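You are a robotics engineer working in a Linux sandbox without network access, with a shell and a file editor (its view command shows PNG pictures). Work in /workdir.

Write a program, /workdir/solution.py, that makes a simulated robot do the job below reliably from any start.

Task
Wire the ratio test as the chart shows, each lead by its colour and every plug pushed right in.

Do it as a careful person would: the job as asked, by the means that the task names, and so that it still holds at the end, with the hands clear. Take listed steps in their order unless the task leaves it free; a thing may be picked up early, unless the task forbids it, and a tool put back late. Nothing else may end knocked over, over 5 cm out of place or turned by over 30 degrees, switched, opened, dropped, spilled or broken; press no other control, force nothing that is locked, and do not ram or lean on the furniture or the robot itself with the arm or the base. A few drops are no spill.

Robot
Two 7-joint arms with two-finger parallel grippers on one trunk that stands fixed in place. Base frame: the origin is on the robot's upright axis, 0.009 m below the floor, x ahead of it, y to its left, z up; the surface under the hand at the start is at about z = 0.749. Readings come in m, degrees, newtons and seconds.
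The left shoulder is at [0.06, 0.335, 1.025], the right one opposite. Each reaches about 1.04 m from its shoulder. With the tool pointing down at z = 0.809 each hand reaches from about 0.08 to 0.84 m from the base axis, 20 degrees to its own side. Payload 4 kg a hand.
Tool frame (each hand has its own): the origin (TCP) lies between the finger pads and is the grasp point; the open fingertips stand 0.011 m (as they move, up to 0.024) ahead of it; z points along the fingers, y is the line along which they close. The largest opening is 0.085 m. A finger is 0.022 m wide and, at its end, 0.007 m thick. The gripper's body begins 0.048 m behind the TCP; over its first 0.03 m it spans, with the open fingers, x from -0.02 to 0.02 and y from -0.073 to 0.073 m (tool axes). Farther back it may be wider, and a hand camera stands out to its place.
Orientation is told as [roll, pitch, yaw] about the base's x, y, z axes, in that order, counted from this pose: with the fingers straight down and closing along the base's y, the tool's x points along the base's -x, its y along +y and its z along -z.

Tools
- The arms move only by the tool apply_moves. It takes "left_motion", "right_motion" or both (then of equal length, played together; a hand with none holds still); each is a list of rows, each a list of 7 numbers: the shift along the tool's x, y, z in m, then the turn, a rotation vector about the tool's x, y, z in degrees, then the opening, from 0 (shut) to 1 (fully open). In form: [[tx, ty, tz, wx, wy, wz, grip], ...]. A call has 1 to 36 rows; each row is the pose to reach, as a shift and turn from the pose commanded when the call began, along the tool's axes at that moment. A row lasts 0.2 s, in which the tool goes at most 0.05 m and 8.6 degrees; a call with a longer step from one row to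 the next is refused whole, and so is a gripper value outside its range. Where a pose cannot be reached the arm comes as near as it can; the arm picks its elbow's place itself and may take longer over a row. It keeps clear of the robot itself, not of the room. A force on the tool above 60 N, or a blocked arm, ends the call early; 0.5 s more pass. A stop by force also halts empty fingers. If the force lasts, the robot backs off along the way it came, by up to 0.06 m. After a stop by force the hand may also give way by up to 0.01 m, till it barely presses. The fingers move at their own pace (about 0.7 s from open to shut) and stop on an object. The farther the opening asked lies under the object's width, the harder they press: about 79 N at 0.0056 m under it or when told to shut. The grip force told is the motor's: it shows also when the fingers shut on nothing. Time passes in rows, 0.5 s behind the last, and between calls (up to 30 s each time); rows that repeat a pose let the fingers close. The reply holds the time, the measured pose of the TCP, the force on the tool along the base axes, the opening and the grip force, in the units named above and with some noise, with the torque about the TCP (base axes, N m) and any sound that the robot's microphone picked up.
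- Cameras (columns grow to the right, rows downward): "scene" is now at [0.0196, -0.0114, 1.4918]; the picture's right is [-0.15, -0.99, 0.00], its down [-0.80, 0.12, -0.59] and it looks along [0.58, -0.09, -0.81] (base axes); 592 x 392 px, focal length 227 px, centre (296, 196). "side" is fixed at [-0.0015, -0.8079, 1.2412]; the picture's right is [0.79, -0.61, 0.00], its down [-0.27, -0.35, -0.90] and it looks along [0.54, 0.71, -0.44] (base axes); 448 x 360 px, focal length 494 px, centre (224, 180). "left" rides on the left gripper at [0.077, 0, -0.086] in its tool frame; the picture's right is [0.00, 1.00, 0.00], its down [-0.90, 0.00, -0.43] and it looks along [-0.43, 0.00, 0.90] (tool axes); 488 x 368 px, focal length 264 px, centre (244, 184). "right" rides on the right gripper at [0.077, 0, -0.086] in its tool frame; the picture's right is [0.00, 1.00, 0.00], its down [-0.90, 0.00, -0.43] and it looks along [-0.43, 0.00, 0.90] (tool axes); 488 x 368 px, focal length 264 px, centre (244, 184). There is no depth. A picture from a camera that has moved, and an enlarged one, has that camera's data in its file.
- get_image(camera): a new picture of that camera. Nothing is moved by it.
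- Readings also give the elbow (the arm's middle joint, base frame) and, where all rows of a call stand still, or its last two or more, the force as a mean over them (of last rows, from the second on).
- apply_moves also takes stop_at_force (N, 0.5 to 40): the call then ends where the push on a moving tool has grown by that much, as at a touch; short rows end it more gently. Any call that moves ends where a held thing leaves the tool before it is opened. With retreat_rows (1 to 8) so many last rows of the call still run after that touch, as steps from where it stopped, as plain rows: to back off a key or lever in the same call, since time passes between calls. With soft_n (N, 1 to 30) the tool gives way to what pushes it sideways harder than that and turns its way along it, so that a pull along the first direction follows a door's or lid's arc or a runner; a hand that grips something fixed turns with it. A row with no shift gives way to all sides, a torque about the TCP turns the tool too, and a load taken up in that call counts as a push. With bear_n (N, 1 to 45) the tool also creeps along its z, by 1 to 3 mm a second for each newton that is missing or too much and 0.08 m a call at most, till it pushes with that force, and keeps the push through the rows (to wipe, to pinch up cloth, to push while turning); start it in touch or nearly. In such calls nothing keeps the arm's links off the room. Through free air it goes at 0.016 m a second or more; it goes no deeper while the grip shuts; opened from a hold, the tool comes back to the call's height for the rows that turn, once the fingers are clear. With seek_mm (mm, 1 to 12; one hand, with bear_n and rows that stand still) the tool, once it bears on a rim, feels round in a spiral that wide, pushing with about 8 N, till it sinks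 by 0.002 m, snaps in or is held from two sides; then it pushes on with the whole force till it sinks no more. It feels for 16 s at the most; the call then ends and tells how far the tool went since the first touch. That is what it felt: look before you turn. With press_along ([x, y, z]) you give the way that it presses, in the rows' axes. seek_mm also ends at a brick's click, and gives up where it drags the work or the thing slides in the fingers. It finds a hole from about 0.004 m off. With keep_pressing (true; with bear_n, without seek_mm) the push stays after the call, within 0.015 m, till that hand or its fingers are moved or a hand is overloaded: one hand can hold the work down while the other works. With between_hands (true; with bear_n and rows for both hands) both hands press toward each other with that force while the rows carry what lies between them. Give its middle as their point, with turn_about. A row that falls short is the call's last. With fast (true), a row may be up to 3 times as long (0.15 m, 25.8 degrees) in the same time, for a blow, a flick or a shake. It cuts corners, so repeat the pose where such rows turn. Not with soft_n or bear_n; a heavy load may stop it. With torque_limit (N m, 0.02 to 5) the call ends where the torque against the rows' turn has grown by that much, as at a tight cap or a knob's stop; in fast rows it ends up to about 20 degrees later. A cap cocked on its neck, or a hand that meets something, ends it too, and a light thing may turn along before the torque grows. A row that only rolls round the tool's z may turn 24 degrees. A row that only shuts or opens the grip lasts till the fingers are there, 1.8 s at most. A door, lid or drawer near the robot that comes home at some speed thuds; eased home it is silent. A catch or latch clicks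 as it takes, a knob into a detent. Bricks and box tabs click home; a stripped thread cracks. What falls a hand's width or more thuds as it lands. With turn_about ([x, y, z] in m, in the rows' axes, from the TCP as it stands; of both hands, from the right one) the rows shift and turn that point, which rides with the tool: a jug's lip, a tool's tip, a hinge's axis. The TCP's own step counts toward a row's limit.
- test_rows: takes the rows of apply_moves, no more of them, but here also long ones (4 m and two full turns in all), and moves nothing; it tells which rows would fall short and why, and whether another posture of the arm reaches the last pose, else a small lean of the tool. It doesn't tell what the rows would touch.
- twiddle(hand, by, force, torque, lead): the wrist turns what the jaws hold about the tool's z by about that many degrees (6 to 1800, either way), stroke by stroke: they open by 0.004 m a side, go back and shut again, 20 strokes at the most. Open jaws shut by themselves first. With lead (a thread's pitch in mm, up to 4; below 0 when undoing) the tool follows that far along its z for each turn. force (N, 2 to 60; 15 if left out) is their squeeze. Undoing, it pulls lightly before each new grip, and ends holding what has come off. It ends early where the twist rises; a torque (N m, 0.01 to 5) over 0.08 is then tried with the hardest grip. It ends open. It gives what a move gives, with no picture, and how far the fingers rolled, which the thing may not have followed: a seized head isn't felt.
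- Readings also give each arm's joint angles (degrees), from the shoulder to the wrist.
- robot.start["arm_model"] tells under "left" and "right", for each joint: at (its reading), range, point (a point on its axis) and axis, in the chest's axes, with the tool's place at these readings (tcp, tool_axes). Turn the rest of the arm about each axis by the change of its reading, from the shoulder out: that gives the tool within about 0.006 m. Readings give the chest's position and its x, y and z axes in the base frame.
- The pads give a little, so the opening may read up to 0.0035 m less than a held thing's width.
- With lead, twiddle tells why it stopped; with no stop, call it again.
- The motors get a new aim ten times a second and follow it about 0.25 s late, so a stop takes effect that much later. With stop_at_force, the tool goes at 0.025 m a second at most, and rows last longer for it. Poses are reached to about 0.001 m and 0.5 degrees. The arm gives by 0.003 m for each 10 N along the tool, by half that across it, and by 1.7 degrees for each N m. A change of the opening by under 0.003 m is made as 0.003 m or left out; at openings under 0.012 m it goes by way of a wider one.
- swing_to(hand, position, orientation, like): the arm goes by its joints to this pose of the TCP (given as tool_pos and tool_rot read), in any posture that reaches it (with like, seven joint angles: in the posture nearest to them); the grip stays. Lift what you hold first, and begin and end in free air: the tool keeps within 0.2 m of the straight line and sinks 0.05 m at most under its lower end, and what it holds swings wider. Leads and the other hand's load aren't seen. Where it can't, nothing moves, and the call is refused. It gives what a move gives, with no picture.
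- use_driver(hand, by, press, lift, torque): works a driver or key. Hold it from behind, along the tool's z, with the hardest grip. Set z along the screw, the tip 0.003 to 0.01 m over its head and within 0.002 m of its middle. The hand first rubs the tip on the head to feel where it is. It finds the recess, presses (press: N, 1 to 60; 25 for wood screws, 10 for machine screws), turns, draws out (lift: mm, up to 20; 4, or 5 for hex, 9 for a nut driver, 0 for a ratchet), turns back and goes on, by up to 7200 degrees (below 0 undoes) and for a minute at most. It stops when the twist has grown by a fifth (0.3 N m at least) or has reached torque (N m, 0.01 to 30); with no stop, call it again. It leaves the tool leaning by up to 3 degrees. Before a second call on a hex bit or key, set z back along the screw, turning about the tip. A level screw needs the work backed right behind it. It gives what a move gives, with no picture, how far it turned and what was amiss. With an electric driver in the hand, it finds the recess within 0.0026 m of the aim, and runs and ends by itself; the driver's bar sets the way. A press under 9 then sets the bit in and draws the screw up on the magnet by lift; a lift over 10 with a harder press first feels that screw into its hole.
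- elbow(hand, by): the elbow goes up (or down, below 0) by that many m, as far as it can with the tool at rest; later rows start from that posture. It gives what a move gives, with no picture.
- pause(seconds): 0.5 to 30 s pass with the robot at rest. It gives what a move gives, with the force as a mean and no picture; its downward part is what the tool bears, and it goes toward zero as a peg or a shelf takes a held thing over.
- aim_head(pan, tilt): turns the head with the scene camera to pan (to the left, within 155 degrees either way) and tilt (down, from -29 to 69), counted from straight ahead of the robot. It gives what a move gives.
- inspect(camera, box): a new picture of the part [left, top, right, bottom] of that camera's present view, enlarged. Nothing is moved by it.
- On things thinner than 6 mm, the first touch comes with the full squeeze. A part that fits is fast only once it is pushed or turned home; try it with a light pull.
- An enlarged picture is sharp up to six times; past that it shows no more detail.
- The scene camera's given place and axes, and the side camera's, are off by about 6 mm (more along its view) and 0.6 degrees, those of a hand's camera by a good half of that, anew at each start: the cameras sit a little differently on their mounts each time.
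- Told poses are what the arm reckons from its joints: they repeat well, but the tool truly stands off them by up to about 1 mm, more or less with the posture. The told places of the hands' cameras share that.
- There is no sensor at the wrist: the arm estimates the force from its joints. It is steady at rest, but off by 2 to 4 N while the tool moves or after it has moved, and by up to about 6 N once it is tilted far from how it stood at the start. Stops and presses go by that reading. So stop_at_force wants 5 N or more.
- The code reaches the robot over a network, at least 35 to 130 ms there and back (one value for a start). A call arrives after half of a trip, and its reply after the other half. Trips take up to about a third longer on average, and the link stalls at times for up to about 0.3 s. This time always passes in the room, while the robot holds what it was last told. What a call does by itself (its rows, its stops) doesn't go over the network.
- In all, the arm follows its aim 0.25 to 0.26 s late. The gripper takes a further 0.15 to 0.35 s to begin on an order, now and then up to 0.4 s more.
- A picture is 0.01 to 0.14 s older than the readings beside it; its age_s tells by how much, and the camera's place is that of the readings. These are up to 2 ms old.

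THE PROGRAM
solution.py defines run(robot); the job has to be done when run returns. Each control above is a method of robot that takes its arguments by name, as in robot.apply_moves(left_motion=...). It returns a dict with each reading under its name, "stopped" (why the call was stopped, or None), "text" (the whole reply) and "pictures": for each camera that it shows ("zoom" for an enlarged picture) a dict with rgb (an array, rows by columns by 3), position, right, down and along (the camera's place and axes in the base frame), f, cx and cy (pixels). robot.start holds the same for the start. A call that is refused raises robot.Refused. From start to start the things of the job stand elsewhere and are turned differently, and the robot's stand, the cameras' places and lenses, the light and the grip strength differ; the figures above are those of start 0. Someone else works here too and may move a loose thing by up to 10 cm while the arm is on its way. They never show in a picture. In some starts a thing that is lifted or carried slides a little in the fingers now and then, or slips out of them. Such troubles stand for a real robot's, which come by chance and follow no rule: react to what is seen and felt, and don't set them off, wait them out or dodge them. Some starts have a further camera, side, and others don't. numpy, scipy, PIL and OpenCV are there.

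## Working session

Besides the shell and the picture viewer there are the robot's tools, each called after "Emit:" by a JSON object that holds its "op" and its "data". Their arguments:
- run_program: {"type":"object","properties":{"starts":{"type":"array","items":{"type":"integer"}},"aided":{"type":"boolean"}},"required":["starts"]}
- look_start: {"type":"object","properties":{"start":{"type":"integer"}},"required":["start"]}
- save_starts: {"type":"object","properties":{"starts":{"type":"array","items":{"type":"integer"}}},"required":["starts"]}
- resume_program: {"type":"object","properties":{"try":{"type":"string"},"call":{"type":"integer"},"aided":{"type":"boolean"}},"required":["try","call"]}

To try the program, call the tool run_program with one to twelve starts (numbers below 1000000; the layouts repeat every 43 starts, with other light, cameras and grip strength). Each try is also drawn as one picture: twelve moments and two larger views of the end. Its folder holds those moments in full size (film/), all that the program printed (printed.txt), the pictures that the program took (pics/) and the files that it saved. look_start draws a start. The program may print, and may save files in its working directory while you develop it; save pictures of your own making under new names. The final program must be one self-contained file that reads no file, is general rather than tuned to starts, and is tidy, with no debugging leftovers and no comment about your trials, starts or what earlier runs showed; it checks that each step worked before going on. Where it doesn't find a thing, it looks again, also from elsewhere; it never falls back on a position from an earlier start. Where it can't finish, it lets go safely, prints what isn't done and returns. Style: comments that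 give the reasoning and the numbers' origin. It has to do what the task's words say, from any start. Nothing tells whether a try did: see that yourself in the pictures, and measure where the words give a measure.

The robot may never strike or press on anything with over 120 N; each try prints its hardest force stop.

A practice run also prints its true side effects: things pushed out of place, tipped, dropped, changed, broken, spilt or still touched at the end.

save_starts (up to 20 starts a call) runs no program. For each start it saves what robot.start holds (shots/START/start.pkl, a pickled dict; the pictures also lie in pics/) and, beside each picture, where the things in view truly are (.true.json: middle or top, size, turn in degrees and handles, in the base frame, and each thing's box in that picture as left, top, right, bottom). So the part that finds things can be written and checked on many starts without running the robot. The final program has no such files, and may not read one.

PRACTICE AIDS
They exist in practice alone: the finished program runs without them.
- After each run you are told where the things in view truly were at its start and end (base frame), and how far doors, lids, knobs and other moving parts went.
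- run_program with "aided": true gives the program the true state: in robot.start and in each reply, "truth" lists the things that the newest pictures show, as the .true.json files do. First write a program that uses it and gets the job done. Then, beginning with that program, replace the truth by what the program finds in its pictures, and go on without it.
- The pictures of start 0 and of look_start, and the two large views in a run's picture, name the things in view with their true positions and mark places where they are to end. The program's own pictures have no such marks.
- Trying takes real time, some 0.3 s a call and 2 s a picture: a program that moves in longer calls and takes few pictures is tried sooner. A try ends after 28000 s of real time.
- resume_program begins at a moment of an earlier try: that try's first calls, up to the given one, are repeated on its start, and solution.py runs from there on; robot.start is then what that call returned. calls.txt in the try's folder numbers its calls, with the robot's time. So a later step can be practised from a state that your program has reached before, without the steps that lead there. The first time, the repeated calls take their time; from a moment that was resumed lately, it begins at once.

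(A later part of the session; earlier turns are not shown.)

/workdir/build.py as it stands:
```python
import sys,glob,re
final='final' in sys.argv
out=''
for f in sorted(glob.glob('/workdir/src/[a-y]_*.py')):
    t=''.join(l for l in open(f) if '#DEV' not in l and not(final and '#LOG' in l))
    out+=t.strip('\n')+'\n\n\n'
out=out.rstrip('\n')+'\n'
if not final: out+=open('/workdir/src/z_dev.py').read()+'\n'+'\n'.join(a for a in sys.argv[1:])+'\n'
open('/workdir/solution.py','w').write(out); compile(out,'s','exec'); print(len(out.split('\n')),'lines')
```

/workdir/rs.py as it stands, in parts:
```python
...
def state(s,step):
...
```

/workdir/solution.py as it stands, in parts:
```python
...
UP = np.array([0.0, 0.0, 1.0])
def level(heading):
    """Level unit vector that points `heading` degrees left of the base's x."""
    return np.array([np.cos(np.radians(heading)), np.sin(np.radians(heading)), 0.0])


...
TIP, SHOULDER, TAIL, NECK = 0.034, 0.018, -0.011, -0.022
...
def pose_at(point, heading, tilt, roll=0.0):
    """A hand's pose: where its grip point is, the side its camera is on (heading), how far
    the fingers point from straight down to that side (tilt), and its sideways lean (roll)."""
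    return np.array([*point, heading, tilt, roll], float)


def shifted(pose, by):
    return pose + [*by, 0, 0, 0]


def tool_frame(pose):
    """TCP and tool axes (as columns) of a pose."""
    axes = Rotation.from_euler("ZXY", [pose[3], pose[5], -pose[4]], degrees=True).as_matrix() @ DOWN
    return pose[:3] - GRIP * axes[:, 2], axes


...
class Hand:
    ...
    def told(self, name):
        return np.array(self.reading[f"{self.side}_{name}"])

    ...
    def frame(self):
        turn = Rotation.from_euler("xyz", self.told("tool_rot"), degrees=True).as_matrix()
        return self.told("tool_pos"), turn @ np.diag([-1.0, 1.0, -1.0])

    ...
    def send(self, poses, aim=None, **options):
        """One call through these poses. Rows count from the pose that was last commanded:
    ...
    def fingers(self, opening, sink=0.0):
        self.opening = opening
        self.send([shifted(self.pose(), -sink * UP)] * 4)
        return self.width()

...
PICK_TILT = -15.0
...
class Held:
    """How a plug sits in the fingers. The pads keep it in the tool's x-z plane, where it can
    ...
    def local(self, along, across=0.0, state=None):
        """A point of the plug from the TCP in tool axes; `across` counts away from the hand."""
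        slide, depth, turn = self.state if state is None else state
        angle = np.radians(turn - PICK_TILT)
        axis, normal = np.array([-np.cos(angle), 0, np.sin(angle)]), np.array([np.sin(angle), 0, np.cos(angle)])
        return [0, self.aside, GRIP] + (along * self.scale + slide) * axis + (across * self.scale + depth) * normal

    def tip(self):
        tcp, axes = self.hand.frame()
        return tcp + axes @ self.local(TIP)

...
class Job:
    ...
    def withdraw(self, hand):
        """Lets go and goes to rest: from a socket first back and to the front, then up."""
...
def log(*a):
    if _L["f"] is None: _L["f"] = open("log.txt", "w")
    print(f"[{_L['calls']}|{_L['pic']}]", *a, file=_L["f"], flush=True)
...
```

```bash
cd /workdir && cat src/d_bench.py; cat src/z_dev.py; cat rs.py fd.py
```

```text
from c_arm import *  #DEV

SOCKETS = ("STANDARD S1", "STANDARD S2", "COMPARATOR NK", "COMPARATOR NL", "COMPARATOR XK",
           "COMPARATOR XL", "BURDEN OUT", "BURDEN IN", "UNDER TEST S1", "UNDER TEST S2")
SOCKET_IS_RED = [True, False, True, False, True, False, False, True, True, False]
PITCH = 0.040
# Per instrument: its sockets, and at that pitch its width, its reach in front of and behind
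# the sockets, and the height of its panel (m).
INSTRUMENTS = (((0, 1), 0.115, 0.035, 0.081, 0.075), ((2, 3, 4, 5), 0.198, 0.032, 0.092, 0.066),
               ((6, 7), 0.095, 0.033, 0.082, 0.066), ((8, 9), 0.105, 0.035, 0.081, 0.075))


def print_pattern(pictures, sheet):
    """What is printed on a panel at the sheet's height, free of light and cast."""
    pattern = np.zeros(sheet.shape, np.float32)
    for picture in pictures:
        drawn, seen = sheet.draw(picture, picture.rgb[..., 1])
        logs = np.log(drawn + 15)
        fine, coarse = (cv2.GaussianBlur(logs, (0, 0), blur / sheet.cell) for blur in (0.0012, 0.004))
        pattern[seen] = np.clip(fine - coarse, -0.2, 0.2)[seen]
    return pattern


class Instrument:
    """One of the four boxes. Its origin is the middle of its sockets; it heads away from the robot."""

    def __init__(self, spec, places, scale, pictures):
        self.numbers = spec[0]
        self.width, self.front, self.back, self.height = np.array(spec[1:]) * scale
        own = places[list(self.numbers)]
        self.origin, self.heading = own.mean(axis=0), heading_of(own[0] - own[-1]) - 90
        self.offsets = dict(zip(self.numbers, (own - self.origin) @ level(self.heading + 90)))
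        self.pattern = print_pattern(pictures, self.panel(self.origin, self.heading, 0))

    def at(self, back, left, up=0.0):
        return self.origin + back * level(self.heading) + left * level(self.heading + 90) + up * UP

    def corners(self, up):
        return np.array([self.at(back, side * self.width / 2, up) for back, side in
                         ((-self.front, 1), (-self.front, -1), (self.back, -1), (self.back, 1))])

    def away(self, point):
        """The level way to this point from the nearest place on the box."""
        back, left = ((point - self.origin) @ level(self.heading + turn) for turn in (0, 90))
        nearest = self.at(np.clip(back, -self.front, self.back), np.clip(left, -self.width / 2, self.width / 2))
        return (point - nearest) * [1, 1, 0]

    def shell(self):
        """Points on the box's rim and top, for the gripper to keep clear of."""
        top = self.corners(0.0)
        rim = [np.linspace(a, b, int(length(b - a) / 0.008)) for a, b in zip(top, np.roll(top, 1, axis=0))]
        face = np.linspace(np.linspace(top[0], top[1], 7), np.linspace(top[3], top[2], 7), 5).reshape(-1, 3)
        return np.vstack([*rim, face, face - 0.035 * UP])

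    def panel(self, origin, heading, margin):
        return Sheet(origin + (self.back - self.front) / 2 * level(heading), heading,
                     self.front + self.back - 0.016 + 2 * margin, self.width - 0.016 + 2 * margin, 0.001)

    def match(self, pictures, origin, heading, reach):
        """Best fit of the panel's print within `reach` of there: (score, origin, heading)."""
        sheet = self.panel(origin, heading, reach)
        scores = cv2.matchTemplate(print_pattern(pictures, sheet), self.pattern, cv2.TM_CCORR)
        best = np.array(np.unravel_index(scores.argmax(), scores.shape))
        shift = (best - (np.array(scores.shape) - 1) / 2) * sheet.cell @ sheet.axes
        return float(scores.max() / np.square(self.pattern).sum()), origin + shift, heading

    def shows_empty(self, number, pictures):
        """Whether the socket looks as it did before any plug was in. The likeness is over 0.95
        then, and under 0.8 with a plug of any colour in it."""
        sheet = self.panel(self.origin, self.heading, 0)
        row, column = sheet.cells(self.at(0.004, self.offsets[number])).round().astype(int)
        window = np.s_[row - 13:row + 14, column - 13:column + 14]
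        return np.corrcoef(print_pattern(pictures, sheet)[window].ravel(), self.pattern[window].ravel())[0, 1] > 0.9

    def follow(self, pictures):
        """Finds the box again by its panel's print; tells whether it did. With plugs and cords
        on the panel the fit is still 0.6; at a wrong place it is under 0.3."""
        def best(origin, heading, turns, reach):
            return max((self.match(pictures, origin, heading + t, reach) for t in turns), key=lambda m: m[0])
        found = here = self.match(pictures, self.origin, self.heading, 0.0)
        if here[0] < 0.75:
            found = best(self.origin, self.heading, range(-4, 5), 0.008)
        if found[0] < 0.5:
            found = best(self.origin, self.heading, range(-42, 43, 3), 0.12)
            found = best(*found[1:], np.arange(-2, 2.1, 0.5), 0.004)
        log("   follow", self.numbers, round(here[0], 2), round(found[0], 2), ((found[1] - self.origin) * 1e3).round(1), round(found[2] - self.heading, 1))  #LOG
        if found[0] > max(0.4, here[0] + 0.08):
            _, self.origin, self.heading = found
        return found[0] > 0.4


def adjust(sights, places, cameras):
    """Fits the sockets' places and the cameras' mounts to all sights of the sockets, each
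    (camera, picture data, socket numbers, pixels). The mounts are held toward zero by their
    told errors: 6 mm and 0.6 degrees for the head, about half of that for the hands."""
    spread = np.concatenate([np.repeat([0.006, 0.0105], 3) * (1 if c.name == "scene" else 0.5) for c in cameras])

    def unpack(x):
        return x[:places.size].reshape(-1, 3), dict(zip(cameras, x[places.size:].reshape(-1, 6)))

    def misses(x):
        points, mounts = unpack(x)
        seen = [(Picture(data, mounts[camera]).project(points[numbers]) - pixels).ravel() / 0.4
                for camera, data, numbers, pixels in sights]
        flat = [np.diff(points[list(spec[0]), 2]) / 0.0002 for spec in INSTRUMENTS]
        return np.concatenate([*seen, *flat, x[places.size:] / spread])

    fit = optimize.least_squares(misses, np.r_[places.ravel(), 0 * spread], x_scale=0.001)
    fit = optimize.least_squares(misses, fit.x, x_scale=0.001, loss="cauchy", f_scale=3.0)
    points, mounts = unpack(fit.x)
    for camera in cameras:
        camera.mount = mounts[camera]
        log(" mount", camera.name, (camera.mount[:3] * 1e3).round(1), np.degrees(camera.mount[3:]).round(2))  #LOG
    log(" rms px", (0.4 * np.sqrt(np.mean(fit.fun ** 2))).round(2), (0.4 * np.abs(fit.fun).max()).round(2), [len(s[2]) for s in sights])  #LOG
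    return points, 0.4 * np.abs(fit.fun).max()


class Bench:
    """What is known of the bench: the instruments, the height of the mat, and the leads on it."""

    def __init__(self, robot, hands):
        self.robot, self.hands, self.head = robot, hands, Camera(robot, "scene")
        self.seated = {}  # socket number: colour of the plug that is home in it

    def aim(self, pan, tilt):
        self.robot.aim_head(pan=float(pan), tilt=float(np.clip(tilt, -29, 69)))
        self.head.take()

    def sockets_from_head(self, sheet):
        """The ten sockets from left to right, at the sheet's height, and the pictures."""
        corners = sheet.point(list(itertools.product(*((0, n) for n in sheet.shape))))
        pictures, discs = self.head.cover(corners, 950), []
        for picture in pictures:
            for place, is_red in find_discs(picture, sheet):
                if all(length(place - other) > 0.01 for other, _ in discs):
                    discs.append((place, is_red))
        pairs = [(a, b) for a, b in itertools.permutations(discs, 2)
                 if a[1] != b[1] and a[0][1] > b[0][1] and abs(length(a[0] - b[0]) / PITCH - 1) < 0.18]
        row = [disc for pair in sorted(pairs, key=lambda pair: -pair[0][0][1]) for disc in pair]
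        if [is_red for _, is_red in row] != SOCKET_IS_RED:
            raise Trouble("the ten sockets aren't all in view")
        return np.array([place for place, _ in row]), pictures

    @staticmethod
    def sight(camera, picture, places):
        """Where this picture shows the sockets. Those of one colour are 8 cm apart or more, so
        a disc within 3.5 cm of a socket's rough place is that socket."""
        low, high = places.min(axis=0), places.max(axis=0)
        sheet = Sheet((low + high) / 2, 0, *(high - low)[:2] + 0.1, 0.001)
        numbers, pixels = [], []
        for place, is_red in find_discs(picture, sheet):
            away = np.linalg.norm(places - place, axis=1) + (np.array(SOCKET_IS_RED) != is_red)
            if away.min() < 0.035 and length(place - picture.position) < 0.0014 * picture.f:
                numbers.append(int(away.argmin()))
                pixels.append(picture.project(disc_centre(picture, place)[0]))
        return camera, picture.data, numbers, np.reshape(pixels, (-1, 2))

    def sight_by_hand(self, hand, target, turn, tilt, places):
        """The sockets as this hand's camera sees them from 24 cm off the target; nothing
        where the arm has no easy posture for that."""
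        for less in (0, 15, 30):
            pose = looking_at(target, self.heading + turn, tilt - less, 0.24)
            postures = [start for _, start, _ in hand.arm.postures([pose])]
            if postures:
                hand.glide([shifted((hand.pose() + pose) / 2, 0.04 * UP), pose],
                           min(postures, key=lambda posture: length(posture - hand.joints())))
                hand.go(hand.pose())  # lets the arm settle: the picture is older than its reading
                return [self.sight(hand.camera, hand.camera.take(), places)]
        return []

    def survey(self):
        """Finds the sockets roughly by the head, then exactly, and with them the cameras'
        mounts, from views of both hands at different turns and tilts."""
        # The sheet's height is a first guess only: a bench with low boxes on it.
        places, _ = self.sockets_from_head(Sheet([0.62, 0, 0.81], 0, 0.5, 1.15, 0.001))
        self.middle = places.mean(axis=0)
        self.heading = heading_of(places[:4].mean(axis=0) - places[6:].mean(axis=0)) - 90
        self.aim(heading_of(self.middle) / 2 + self.heading / 2, 55)
        sights = []
        for hand, out in zip(self.hands, (1, -1)):
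            row = places[::out]  # from this hand's end
            for first, last, turn, tilt in ((0, 3, 50, 25), (0, 3, 0, 45), (5, 9, -15, 60), (2, 6, -55, 30), (0, 2, -50, 40)):
                sights += self.sight_by_hand(hand, row[first:last].mean(axis=0), turn * out, tilt, places)
            hand.park(shifted(hand.pose(), 0.06 * UP))
        pictures = self.head.cover(self.field(), 900)
        sights += [self.sight(self.head, picture, places) for picture in pictures]
        counts = np.bincount([n for sight in sights if sight[0] is not self.head for n in sight[2]], minlength=10)
        places, worst = adjust(sights, places, [self.head, *(hand.camera for hand in self.hands)])
        if counts.min() < 2 or worst > 4:
            raise Trouble("the views of the sockets don't agree")
        pictures = [Picture(picture.data, self.head.mount) for picture in pictures]
        self.scale = np.mean(np.linalg.norm(places[::2] - places[1::2], axis=1)) / PITCH
        self.instruments = [Instrument(spec, places, self.scale, pictures) for spec in INSTRUMENTS]
        self.z = float(np.mean([box.origin[2] - box.height for box in self.instruments]))
        log(" scale", self.scale, "z", self.z, [(b.origin.round(4).tolist(), round(b.heading, 1)) for b in self.instruments], counts)  #LOG

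    def field(self, margin=0.0):
        """Corners of the part of the bench that holds the instruments and the leads."""
        ahead, left = level(self.heading), level(self.heading + 90)
        return np.array([self.middle + back * ahead + side * (half + margin) * left + up * UP
                         for back, half, up in ((0.11 + margin, 0.42, 0.0), (-0.31, 0.46, -0.07)) for side in (1, -1)])

    def floor_sheet(self, cell):
        middle = self.middle - 0.15 * level(self.heading)
        return Sheet([*middle[:2], self.z + PLUG_RADIUS], self.heading, 0.5, 1.05, cell)

    def box_of(self, number):
        return next(box for box in self.instruments if number in box.numbers)

    def socket(self, number):
        box = self.box_of(number)
        return box.at(0, box.offsets[number])

    def obstacles(self):
        """Points on everything rigid that the gripper has to keep clear of."""
        plugs = [self.socket(number) + PLUG_RADIUS * level(angle) + up * UP for number in self.seated
                 for angle in range(0, 360, 45) for up in (0.01, 0.03)]
        return np.vstack([*(box.shell() for box in self.instruments), *plugs])

    def labels(self, pictures, sheet):
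        """Colour labels of the bench top on this sheet; the instruments count as unseen."""
        merged = np.full(sheet.shape, UNSEEN, np.uint8)
        for picture in pictures:
            free = np.ones(sheet.shape, np.uint8)
            for box in self.instruments:
                corners = np.vstack([box.corners(0), box.corners(-box.height)]) - picture.position
                shadow = picture.position + corners * (sheet.middle[2] - picture.position[2]) / corners[:, 2:]
                cv2.fillConvexPoly(free, cv2.convexHull(np.int32(sheet.cells(shadow)[:, ::-1].round())), 0)
            labels = label_colours(picture, sheet, cv2.erode(free, disc(0.005, sheet)) > 0)
            merged = np.where(labels != UNSEEN, labels, merged)
        return merged

    def from_above(self, hand, out):
        """This hand's picture of its half of the bench, from over the boxes' fronts. It shows
        what the boxes hide from the head. The lower part, with the fingers, is cut off."""
        pose = looking_at(self.middle - 0.11 * level(self.heading) + 0.19 * out * level(self.heading + 90), self.heading, 10, 0.28)
        for _, posture, _ in hand.arm.postures([pose]):
            hand.glide([pose], posture)
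            hand.go(hand.pose())
            picture = hand.camera.take()
            hand.park()
            picture.rgb = picture.rgb[:int(picture.centre[1] + 0.09 * picture.f)]
            return [picture]
        return []

    def look(self, by_hands=False):
        """A new look from the head, with the hands at rest; `by_hands`, through their cameras too."""
        above = [picture for hand, out in zip(self.hands, (1, -1)) if by_hands for picture in self.from_above(hand, out)]
        for margin in (0.0, 0.1):
            pictures = self.head.cover(self.field(margin), 900)
            if all(box.follow(pictures) for box in self.instruments):
                break
        else:
            raise Trouble("an instrument isn't to be seen any more")
        self.sheet = self.floor_sheet(0.001)
        self.map = self.labels(above + pictures, self.sheet)
        mat = cv2.morphologyEx(np.uint8(self.map == MAT), cv2.MORPH_OPEN, disc(0.015, self.sheet))
        mat = cv2.morphologyEx(mat, cv2.MORPH_CLOSE, disc(0.021, self.sheet))  # across the leads
        patches = ndimage.label(mat)[0]
        mat = np.uint8(patches == 1 + np.bincount(patches.ravel())[1:].argmax())
        hull = cv2.fillConvexPoly(np.zeros_like(mat), cv2.convexHull(cv2.findNonZero(mat)), 1)
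        self.top = cv2.erode(hull, disc(0.007, self.sheet)) > 0
        self.map[~self.top] = UNSEEN
        for number in list(self.seated):
            if self.box_of(number).shows_empty(number, pictures):
                log("   NOTE unseated", number)  #LOG
                del self.seated[number]
        dump("map", self.map)  #LOG


import pickle, traceback
np.set_printoptions(suppress=True, linewidth=200)
_L = {"n": 0, "pic": 0, "f": None, "calls": 0}
PAL = np.uint8([[255,0,0],[0,0,0],[255,220,0],[0,80,255],[255,255,255],[90,150,90],[128,0,128]])
def log(*a):
    if _L["f"] is None: _L["f"] = open("log.txt", "w")
    print(f"[{_L['calls']}|{_L['pic']}]", *a, file=_L["f"], flush=True)
def dump(name, labels):
    cv2.imwrite(f"d{_L['pic']:03d}_{name}.png", PAL[labels][..., ::-1])
def mark(picture, pts):
    log("MARK", [(round(float(u), 1), round(float(v), 1)) for u, v in pts])
def spy(*a): pass
class _Tap:
    def __init__(s, r): s.r = r; s.start = r.start; s.Refused = r.Refused
    def __getattr__(s, k):
        f = getattr(s.r, k)
        def g(**kw):
            rep = f(**kw); _L["calls"] += 1
            if rep.get("pictures"):
                _L["pic"] += 1
                d = dict(list(rep["pictures"].values())[0], camera=kw["camera"], truth=rep.get("truth"), last={k: v for k, v in _L.get("last", {}).items() if k not in ("pictures", "truth", "text")})
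                d["rgb"] = cv2.imencode(".jpg", d["rgb"], [cv2.IMWRITE_JPEG_QUALITY, 97, cv2.IMWRITE_JPEG_SAMPLING_FACTOR, cv2.IMWRITE_JPEG_SAMPLING_FACTOR_444])[1]
                with open("pics.pkl", "ab") as o: pickle.dump(d, o)
            elif "time_s" in rep: _L["last"] = rep
            return rep
        return g
_run = run
def run(robot):
    try: _run(_Tap(robot))
    except Exception: print(traceback.format_exc()[-900:])
def resume_from(blobs):
    import base64, zlib
    def restore(job):
        b = job.bench
        for h in job.hands: h.camera.take() if 0 else None
        S = min(pickle.loads(zlib.decompress(base64.b64decode(blobs))), key=lambda s: abs(s["t"] - job.robot.start["time_s"]))
        b.instruments = []
        for d in S["boxes"]:
            box = Instrument.__new__(Instrument); box.__dict__.update({k: np.array(v, np.float32 if k == "pattern" else float) if k in ("pattern", "origin") else v for k, v in d.items()}); b.instruments.append(box)
        b.scale, b.z, b.middle, b.heading, b.seated = S["scale"], S["z"], np.array(S["middle"]), S["heading"], S["seated"]
        for c in (b.head, *(h.camera for h in job.hands)): c.mount = np.array(S["mounts"][c.name])
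    Job.find_instruments = restore
    init = Job.__init__
    def init2(job, robot):
        pics = {}
        for c in ("scene", "left", "right"): pics.update(robot.get_image(camera=c)["pictures"])
        robot.start = {**robot.start, **robot.pause(seconds=0.5), "pictures": pics}
        init(job, robot)
    Job.__init__ = init2
# rs.py RUN:STEP ... : build a dev solution that resumes before that step's look; prints the call numbers
from t5 import *
import base64,zlib,subprocess
builtins.log=lambda *a:None
def state(s,step):
    b=bench_of(s); P=pics(s); L=open(rundir(s)+'/log.txt').read().split('\n')
    i=[int(re.match(r'\[\d+\|(\d+)',l)[1]) for l in L if ' scale ' in l][0]
    pic=[Picture(P[j],b.mounts['scene']) for j in range(i-5,i+1) if P[j]['camera']=='scene' and P[j]['f']>600]
    for box in b.instruments: box.pattern=print_pattern(pic,box.panel(box.origin,box.heading,0))
    looks=[k for k,l in enumerate(L) if 'follow (0, 1)' in l]; k=looks[step]; seated={}
    for l in L[:k]:
        m=re.search(r'plan (\w+) (\w+)',l)
        if m: c,n=m[1],m[2]
        if re.search(r'home \S+ True',l): seated[int(n)]=COLOURS.index(c)
    last=[l for l in L[:k] if ' swing ' in l or ' mv ' in l][-1]
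    b.seated=seated; b.pic=int(re.match(r'\[\d+\|(\d+)',L[k])[1]); b.P=P
    return b,int(re.match(r'\[(\d+)',last)[1]),float(last.split()[-1])
def job_at(s,step):
    b,_,_=state(s,step)
    class R: start=pickle.load(open('shots/0/start.pkl','rb')); Refused=KeyError
    job=Job(R); b.robot,b.hands,b.head=R,job.hands,job.bench.head; job.bench=b
    I=[]; j=b.pic
    while b.P[j]['camera']=='scene' and b.P[j]['f']>600 and j>b.pic-6: I.insert(0,j); j-=1
    b.head.cover=lambda *a:[Picture(b.P[j],b.mounts['scene']) for j in I]; b.look()
    return job
if __name__=='__main__':
    S=[]
    for a in sys.argv[1:]:
        s,step=a.split(':'); b,call,t=state(s,int(step)); print(rundir(s),'call',call,t,b.seated)
        S.append(dict(t=t,scale=b.scale,z=b.z,middle=b.middle.tolist(),heading=b.heading,seated=b.seated,mounts={k:v.tolist() for k,v in b.mounts.items()},
          boxes=[{k:(v.round(4).tolist() if isinstance(v,np.ndarray) else {n:float(o) for n,o in v.items()} if k=='offsets' else v if k=='numbers' else float(v)) for k,v in box.__dict__.items()} for box in b.instruments]))
    subprocess.run(['python3','build.py'])
    open('solution.py','a').write('resume_from(%r)\n'%base64.b64encode(zlib.compress(pickle.dumps(S,2))).decode())
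import glob,re,sys,numpy as np
from dv import rundir
def presses(s):
    L=open(rundir(s)+'/log.txt').read().split('\n'); out=[]
    def st(l):
        g=re.findall(r'\[([^\[\]|]*)\]',l); aim,err,F=(np.array(x.split(),float) for x in g[:3]); return aim+err*[1e-3,1e-3,1e-3,1,1,1],F
    for i,l in enumerate(L):
        if ' held ' in l and '[' in l[12:]: h=re.findall(r'\[([^\[\]|]*)\]',l)[0].split()
        if ' plan ' in l: pl=' '.join(l.split()[2:5])
        if ' sunk ' in l and float(l.split()[-1])>2.5:
            d0=float(l.split()[-1]); p0,F0=st(L[i-1]); calm=st(next(x for x in L[i-2::-1] if ' mv ' in x))[1]; o=[]; j=i+1
            while ' mv ' in L[j]:
                p,F=st(L[j]); o.append((d0+1e3*(p0[2]-p[2]),F-calm,'snap' in L[j],p-p0)); j+=1
            out.append((pl,h,d0,o[:-1],p0,o[-1]))
    return out
if __name__=='__main__':
  for s in sys.argv[1:]:
    print('==',s)
    for pl,h,d0,o,p0,e in presses(s): print(pl[:3]+pl[-4:],'t'+h[2],d0,' '.join('%.1f:%d%s'%(d,F[2],'!'*sn) for d,F,sn,_ in o),'lat',o[-1][1][:2].round().astype(int),(o[-1][3][:2]*1e3).round(1))
```

```bash
cd /workdir && python3 fd.py 16 9 | cut -c1-230; sed -n 1,40p src/b_leads.py; ls runs | tail -5; cat dv.py | head -20
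```

```text
== 16
red 2 r t-2.5 4.5 4.6:9 7.0:11 9.6:15 9.8:23 9.9:30 10.1:34 15.3:35! 15.4:41 lat [-4 -3] [0.7 0.1]
red 0 r t-3. 4.4 4.8:6 6.9:8 9.8:12 9.9:18 10.2:22 10.1:27 13.4:29 lat [-5 -4] [0.6 0.4]
blu 7 l t-3.1 4.4 4.3:8 7.7:9 10.2:13 11.1:19 11.1:25 13.5:26 16.1:30! 16.1:37 lat [-6  4] [ 1.2 -0.7]
blu 9 r t3.2 4.7 4.6:9 9.3:9 10.0:18 10.8:28 11.1:39 11.1:46 lat [-5  2] [-0.2  0. ]
== 9
red 2 r t-2.4 9.2 9.4:9 9.9:16 10.2:22 10.6:30 10.5:36 10.7:44 15.6:42! lat [-4 -2] [ 1.2 -0.3]
bla 3 r t-3.3 7.4 7.7:5 9.5:10 10.1:16 13.6:21 15.3:25! lat [-3 -2] [ 0.5 -0.3]
blu9 Hr t-2.7 5.0 5.7:8 9.1:11 9.5:21 9.9:30 10.1:41 10.2:50 lat [-4 -2] [-0.3  0.1]
blu 7 r t-0.2 6.8 7.9:4 10.4:11 12.2:17 15.8:22! lat [-3 -1] [ 0.6 -0.2]
whi 6 r t16.2 4.5 5.2:7 9.0:10 9.3:18 9.9:25 10.3:35 10.2:44 10.3:52 lat [-9 -4] [-0.8  0.1]
whi 5 r t-2.4 7.0 7.2:5 9.7:10 11.1:17 15.0:20! lat [-3 -2] [ 0.6 -0.3]
yel8 Hr t-4.4 4.9 6.2:10 8.5:16 8.6:25 9.0:33 10.8:41 15.9:41! lat [ 0 -1] [ 1.1 -0.6]
yel 4 r t-2.4 9.2 10.1:12 10.4:22 10.4:30 10.5:38 10.9:46 lat [-6 -2] [ 0.5 -0.1]
red 0 l t-5.1 5.4 8.7:6 10.8:12 11.8:18 15.5:23! lat [-4  2] [-0.3 -0.4]
bla 1 l t7.4 3.9 4.9:7 5.8:15 5.8:23 5.9:30 5.9:38 5.9:46 lat [-7  2] [0.  0.1]
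bla 1 l t-7. 9.3 9.4:9 10.9:16 14.7:18! lat [-2  0] [-0.2 -0.1]
from a_geo import *  #DEV

COLOURS = ("red", "black", "yellow", "blue", "white")
RED, BLACK, YELLOW, BLUE, WHITE, MAT, UNSEEN = range(7)

# Plug, measured along its axis from the place where it is gripped (m).
TIP, SHOULDER, TAIL, NECK = 0.034, 0.018, -0.011, -0.022
PIN_RADIUS, PLUG_RADIUS, CORD_RADIUS = 0.002, 0.0062, 0.0023


class Piece(NamedTuple):
    """A plug or a stretch of cord that lies somewhere. A plug heads where its pin points;
    a cord that is `aloft` hangs over the mat."""
    colour: int
    place: np.ndarray
    heading: float
    score: float
    is_plug: bool
    aloft: bool = False


def chroma(rgb):
    """Log ratios of red and of blue to green: the same in light and in shade."""
    logs = np.log(rgb + 6.0)
    return logs[..., [0, 2]] - logs[..., [1]]


def mat_colour(rgb):
    """The bench mat's colour among these pixels: that of those near the greenest in hue."""
    hues = chroma(rgb)
    greenest = np.median(hues[hues.sum(axis=1) <= np.percentile(hues.sum(axis=1), 20)], axis=0)
    away = np.linalg.norm(hues - greenest, axis=1)
    return np.median(rgb[away < 0.2 + away.min()], axis=0)


def label_colours(picture, sheet, wanted):
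    """The sheet's cells labelled as a lead's colour, MAT or UNSEEN. Light and cast differ from
    picture to picture and from place to place, so each cell is compared with the mat round it."""
    drawn, seen = sheet.draw(picture, cv2.GaussianBlur(np.float32(picture.rgb), (0, 0), 0.7))
    seen &= wanted
020_start15
020_start16
020_start17
020_start18
020_start19
import sys,glob,re,builtins; sys.path.insert(0,'/workdir/src')
from mont import *
np.set_printoptions(suppress=True,linewidth=200)
builtins.log=print; builtins.dump=builtins.mark=builtins.spy=lambda *a:None
PAL=np.uint8([[255,0,0],[0,0,0],[255,220,0],[0,80,255],[255,255,255],[90,150,90],[128,0,128]])
def rundir(s): return sorted(glob.glob(f'/workdir/runs/{s}' if '_' in str(s) else f'/workdir/runs/*_start{s}'))[-1]
def pics(s):
    out=[None]
    with open(rundir(s)+'/pics.pkl','rb') as f:
        while True:
            try: d=pickle.load(f)
            except EOFError: return out
            d['rgb']=cv2.imdecode(d['rgb'],1); out.append(d)
def marked(s):
    P=pics(s)
    for l in open(rundir(s)+'/log.txt'):
        m=re.match(r'\[\d+\|(\d+)\] MARK (.*)',l)
        if m:
            for u,v in eval(m[2]): cv2.drawMarker(P[int(m[1])]['rgb'],(round(u),round(v)),(0,255,255),0,9,1)
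    for i,p in enumerate(P):
```

```bash
cd /workdir && n=$(grep -n "sunk" runs/020_start16/log.txt | tail -1 | cut -d: -f1); sed -n "$((n-8)),$((n+30))p" runs/020_start16/log.txt | sed -E 's/ +/ /g; s/\[ /[/g; s/ \]/]/g; s/\[[-0-9 ]{15,}\]//' | cut -c1-190
```

```text
[269|49] pin 0.86 249 155 248.0 165 134
[269|49] MARK [(248.0, 165.0), (248.0, 134.0)]
[269|49] held [1.5 0.6 3.2] -0.3 [0.1 -0.7 -0.1]
[269|49] ring 0.48
[269|49] MARK [(246.1, 276.8)]
[269|49] ring off [0.2 -0. 0.]
[270|49] mv r 4 [0.607 -0.322 0.86 -32.826 71.757 0.] err [-0.3 -0.1 -0.2 -0.2 0.2 -0.2] F [-1.7 -2.6 -0.2] 0.0111  362.3
[271|49] mv r 11 [0.607 -0.322 0.844 -33.071 72.001 -0.185] err [0.2 0.5 8.5 0.6 -0.1 0.1] F [-2.1 -0.1 -0.5] 0.0111  stopped in row 8 (right hand): the force on the tool changed by as much 
[271|49] sunk 4.7
[272|49] mv r 2 [0.607 -0.321 0.847 -32.49 71.9 -0.062] err [-0.2 -0.4 5.6 -0.1 0.5 0.2] F [-4.7 0.3 9.] 0.0111  365.5
[273|49] mv r 2 [0.606 -0.321 0.841 -32.361 71.4 -0.245] err [0.4 -0.9 6.9 -0.5 0.8 0.5] F [-3.7 -1.2 9.7] 0.0111  366.4
[274|49] mv r 2 [0.606 -0.32 0.835 -32.009 71.098 -0.582] err [0.6 -1.3 12.2 -0.4 1.4 0.4] F [-3.7 -0.6 18.5] 0.0111  367.4
[275|49] mv r 2 [0.605 -0.32 0.829 -32.126 70.497 -0.464] err [1.4 -1.7 17.4 -0.4 1.9 0.4] F [-5.6 -0.7 28.1] 0.0111  368.4
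[276|49] mv r 2 [0.604 -0.32 0.823 -32.121 69.997 -0.496] err [2.1 -2.2 23.1 -0.9 2.3 0.8] F [-6. -0.9 39.3] 0.0111  369.3
[277|49] mv r 2 [0.604 -0.319 0.817 -31.569 69.595 -0.832] err [3. -2.5 29.1 -0.8 2.9 0.9] F [-6.8 -0.5 46.2] 0.0111  370.3
[278|49] mv r 5 [0.607 -0.322 0.846 -32.414 72.5 0.09] err [0.1 -0.1 -0.1 -0.2 0.1 0.] F [-0.1 -0.9 -0.5] 0.0111  371.9
[278|49] home 11.7 False
[279|49] mv r 4 [0.607 -0.322 0.846 -32.618 72.6 0.12] err [-0.1 0. 0. 0. 0. 0.] F [-0.4 -0.8 -0.8] 0.0195  373.6
[280|49] mv r 2 [0.612 -0.325 0.846 -32.826 75. 0.] err [0.3 0.5 0.1 0.1 -0.2 -0.1] F [-3.2 0.3 -0.7] 0.0195  374.6
[281|49] mv r 4 [0.612 -0.324 0.846 -32.686 74.8 -0.105] err [0. -0.9 0.2 0. 0. 0.] F [-3. 0.1 -0.1] 0.0111  376.6
[282|49] mv r 2 [0.612 -0.325 0.841 -32.686 74.8 -0.105] err [0.2 -0.6 6. -0.1 0.2 0.1] F [-5. -0.4 12.5] 0.0111  377.6
[283|49] mv r 2 [0.611 -0.324 0.835 -32.575 74.601 -0.184] err [0.8 -1. 12. -0.2 0.6 0.3] F [-4.7 0.2 21.8] 0.0111  378.5
[284|49] mv r 2 [0.611 -0.324 0.829 -32.448 74.201 -0.391] err [1.4 -1.6 18. -0.7 1.1 0.6] F [-6.9 -0.3 30.2] 0.0111  379.5
[285|49] mv r 2 [0.609 -0.323 0.823 -32.011 73.7 -0.673] err [2.5 -2. 24. -0.6 1.7 0.8] F [-6.7 -0.8 40.9] 0.0111  380.5
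[286|49] mv r 2 [0.608 -0.323 0.817 -32.075 73.099 -0.955] err [3.4 -2.4 30. -0.7 2.5 1.2] F [-7.8 -0.5 47.] 0.0111  381.4
[287|49] mv r 5 [0.612 -0.325 0.847 -32.731 75.602 0.249] err [0.1 -0.2 0. -0.3 0. 0.1] F [-0.8 -0.3 -1.1] 0.0111  383.0
[287|49] home 9.2 False
[288|49] mv r 11 [0.612 -0.325 0.887 -33.05 75.605 0.398] err [-11.1 3.7 -39.1 -0.5 -6.3 -0.3] F [-7. 0.9 -9.9] 0.0111  stopped in row 11 (right hand): the arm was blocked; the commanded pos
[288|49] NOTE stopped in row 11 (right hand): the arm was blocked; the commanded pose is now the measured one
[289|49] swing r [0.6 -0.32 0.92 -51.67 53.84 24.67]  off 3.0 F [-1.4 -0.1 -1.5] 0.0111 387.9
[290|49] swing r [0.55 -0.32 0.91 -65.11 12.02 31.73]  off 2.0 F [-1.5 0.2 -0.4] 0.0111 391.2
[291|49] swing r [0.49 -0.31 0.91 -38.91 13.02 20.31]  off 1.0 F [-1.8 0.8 1.8] 0.0111 393.5
[292|49] swing r [0.48 -0.27 0.91 -22.42 18.28 16.57]  off 1.0 F [-1.3 1.3 -1.2] 0.0111 394.7
[293|49] swing r [0.46 -0.22 0.91 -8.9 15.18 12.66]  off 1.0 F [-0.9 -0.7 0.3] 0.0111 395.8
[294|49] swing r [0.45 -0.18 0.91 3.89 7.08 8.83]  off 1.0 F [-1.5 0.8 -1.9] 0.0111 397.3
[295|49] swing r [0.45 -0.18 0.85 12.55 -4.61 3.09]  off 1.0 F [-0.2 0. -0.7] 0.0111 398.6
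[296|49] swing r [0.45 -0.18 0.8 21.47 -14.9 0.1]  off 0.0 F [0.8 0.9 0.] 0.0111 399.9
[296|49] NOTE lay [-0.02 0.03 0.]
[297|49] mv r 1 [0.448 -0.176 0.798 21.474 -14.9 0.097] err [0.1 0. 0.5 0. 0. 0.] F [0.8 0.9 0.] 0.0111  400.9
```

```bash
cd /workdir && cat > x1.py <<'EOF'

_X = {"k": 0}
_BIAS = [7, -7, 7, 0, -7, 7]
_up = Held.upright
def _upright(self, tip, heading):
    pose = pose_at([0, 0, 0], heading, 90 + PICK_TILT - np.clip(self.state[2], -6, 18) + getattr(self, "bias", 0))
    tcp, axes = tool_frame(pose)
    return shifted(pose, tip - tcp - axes @ self.local(TIP))
Held.upright = _upright
_sp = Job.start_pin
def _start(self, held, ring, heading, tries):
    held.bias = _BIAS[_X["k"]]
    return _sp(self, held, ring, heading, tries)
Job.start_pin = _start
def _push(self, held, ring, heading, calm):
    hand = held.hand; k = _X["k"]; _X["k"] += 1
    h, s = level(heading), level(heading + 90)
    p0 = hand.pose(); T0 = hand.told("ft_torque")
    def rep(tag):
        F = hand.told("ft_force") - calm; T = hand.told("ft_torque"); p = hand.pose()
        Tm = T + np.cross(hand.frame()[0] - ring, hand.told("ft_force"))
        log("X", k, tag, "d %.1f" % ((ring[2] - held.tip()[2]) * 1e3), "F %.0f %.0f %.0f" % (F @ h, F @ s, F[2]), "T %.2f %.2f %.2f" % (Tm @ h, Tm @ s, Tm[2]),
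            "p %.1f %.1f" % ((p - p0)[:3] @ h * 1e3, (p - p0)[:3] @ s * 1e3), (p - p0)[3:].round(1), "SNAP" * hand.snapped)
    def about(pose, turn):
        new = pose + [0, 0, 0, *turn]
        (t0, a0), (t1, a1) = tool_frame(pose), tool_frame(new)
        pivot = ring - 0.005 * UP
        return shifted(new, pivot - (t1 + a1 @ a0.T @ (pivot - t0)))
    log("X", k, "bias", held.bias, "turn", held.state[2].round(1)); rep("start")
    start = aim = hand.pose()
    def load(limit, sign=1):
        nonlocal aim
        for _ in range(12):
            push, pose = hand.told("ft_force") - calm, hand.pose()
            if sign * push[2] > limit or (sign > 0 and hand.snapped) or (sign < 0 and held.tip()[2] > ring[2] - 0.006): break
            goal = aim + [*0.0002 * push[:2], -0.004 * sign, *(start - pose)[3:]]
            hand.send([(aim + goal) / 2, goal], aim); aim = goal; rep("load" if sign > 0 else "pull")
    load(24)
    moves = {"tilt-": (0, -5, 0), "tilt+": (0, 5, 0), "tw+": (8, 0, 0), "tw-": (-8, 0, 0), "roll+": (0, 0, 3), "roll-": (0, 0, -3)}
    for name in (["tw+", "tw-", "tilt-", "tilt+", "roll+", "roll-"] if k % 3 == 2 else list(moves)):
        if hand.snapped: break
        pose = hand.pose(); goal = aim + about(pose, moves[name]) - pose
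        hand.send(np.linspace(aim, goal, 5)[1:], aim); rep(name)
        if hand.snapped: aim = goal; break
        hand.send(np.linspace(goal, aim, 5)[1:], goal); rep("back")
        load(24)
    load(44)
    hand.send(np.linspace(aim, hand.pose(), 6)[1:], aim); rep("unload")
    if k in (1, 3) and hand.snapped:
        hand.fingers(0.02); hand.fingers(0.0)
        start = aim = hand.pose(); hand.snapped = False
        load(40, -1)
        hand.send(np.linspace(aim, hand.pose(), 6)[1:], aim); rep("unload")
        start = aim = hand.pose(); hand.snapped = False
        load(44)
        hand.send(np.linspace(aim, hand.pose(), 6)[1:], aim); rep("unload")
    if _X["k"] >= 5: self.withdraw(hand); raise SystemError("done")
    return True
Job.push_home = _push
EOF
python3 rs.py 9:0 16:0 && cat x1.py >> solution.py
```

```text
1713 lines
/workdir/runs/017_start9 call 72 102.3 {}
/workdir/runs/020_start16 call 72 100.7 {}
```

Emit:
{"op": "resume_program", "data": {"try": "017_start9", "call": 72}}

```text
start 9: the program ran to its end; ended at 3608 s after 2176 calls; force stops 0; side effects: none; picture: runs/021_start9/film.png
truly, at the start (base frame, m): red lead middle [0.473, -0.058, 0.743]; red plug middle [0.482, 0.158, 0.746], turned -157.0 degrees; red plug middle [0.457, -0.281, 0.746], turned -4.0 degrees; black lead middle [0.392, -0.047, 0.744]; black plug middle [0.387, 0.167, 0.746], turned -3.0 degrees; black plug middle [0.423, -0.263, 0.746], turned 173.0 degrees; yellow lead middle [0.508, -0.074, 0.743]; yellow plug middle [0.512, 0.168, 0.746], turned -5.0 degrees; yellow plug middle [0.493, -0.309, 0.746], turned -6.0 degrees; blue lead middle [0.427, -0.009, 0.743]; blue plug middle [0.412, 0.213, 0.746], turned -163.0 degrees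; blue plug middle [0.404, -0.234, 0.746], turned -3.0 degrees; white lead middle [0.557, -0.097, 0.743]; white plug middle [0.537, 0.102, 0.746], turned 12.0 degrees; white plug middle [0.514, -0.289, 0.746], turned -19.0 degrees; transformer under test middle [0.637, -0.311, 0.788], turned -88.0 degrees
truly, at the end (base frame, m): red lead middle [0.643, 0.232, 0.794]; red plug middle [0.681, 0.228, 0.826], turned 21.0 degrees; red plug middle [0.638, 0.389, 0.746], turned 141.0 degrees; black lead middle [0.716, 0.182, 0.749]; black plug middle [0.841, 0.234, 0.746], turned -156.0 degrees; black plug middle [0.652, 0.328, 0.746], turned 164.0 degrees; yellow lead middle [0.475, 0.091, 0.753]; yellow plug middle [0.559, 0.269, 0.747], turned -158.0 degrees; yellow plug middle [0.554, -0.036, 0.749], turned 67.0 degrees; blue lead middle [0.656, -0.25, 0.932]; blue plug middle [0.636, -0.192, 0.817], turned 17.0 degrees; blue plug middle [0.613, -0.332, 0.826], turned -142.0 degrees; white lead middle [0.558, -0.083, 0.797]; white plug middle [0.456, -0.039, 0.763], turned -59.0 degrees; white plug middle [0.628, -0.154, 0.817], turned -110.0 degrees; resistor board middle [0.547, -0.819, 0.748], turned -94.0 degrees
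st recent call last):
  File "solution.py", line 1690, in run
    try: _run(_Tap(robot))
         ~~~~^^^^^^^^^^^^^
  File "solution.py", line 1656, in run
    job.work()
    ~~~~~~~~^^
  File "solution.py", line 1645, in work
    self.carry_out(plan)
    ~~~~~~~~~~~~~~^^^^^^
  File "solution.py", line 1593, in carry_out
    self.plug_in(Held(hand, bench.scale, -grip.slide, 0.0085 - depth), step.number, plan.over[3])
    ~~~~~~~~~~~~^^^^^^^^^^^^^^^^^^^^^^^^^^^^^^^^^^^^^^^^^^^^^^^^^^^^^^^^^^^^^^^^^^^^^^^^^^^^^^^^^
  File "solution.py", line 1559, in plug_in
    if calm is not None and self.push_home(held, ring, heading, calm):
                            ~~~~~~~~~~~~~~^^^^^^^^^^^^^^^^^^^^^^^^^^^
  File "solution.py", line 1770, in _push
    if _X["k"] >= 5: self.withdraw(hand); raise SystemError("done")
                                          ^^^^^^^^^^^^^^^^^^^^^^^^^
SystemError: done
```

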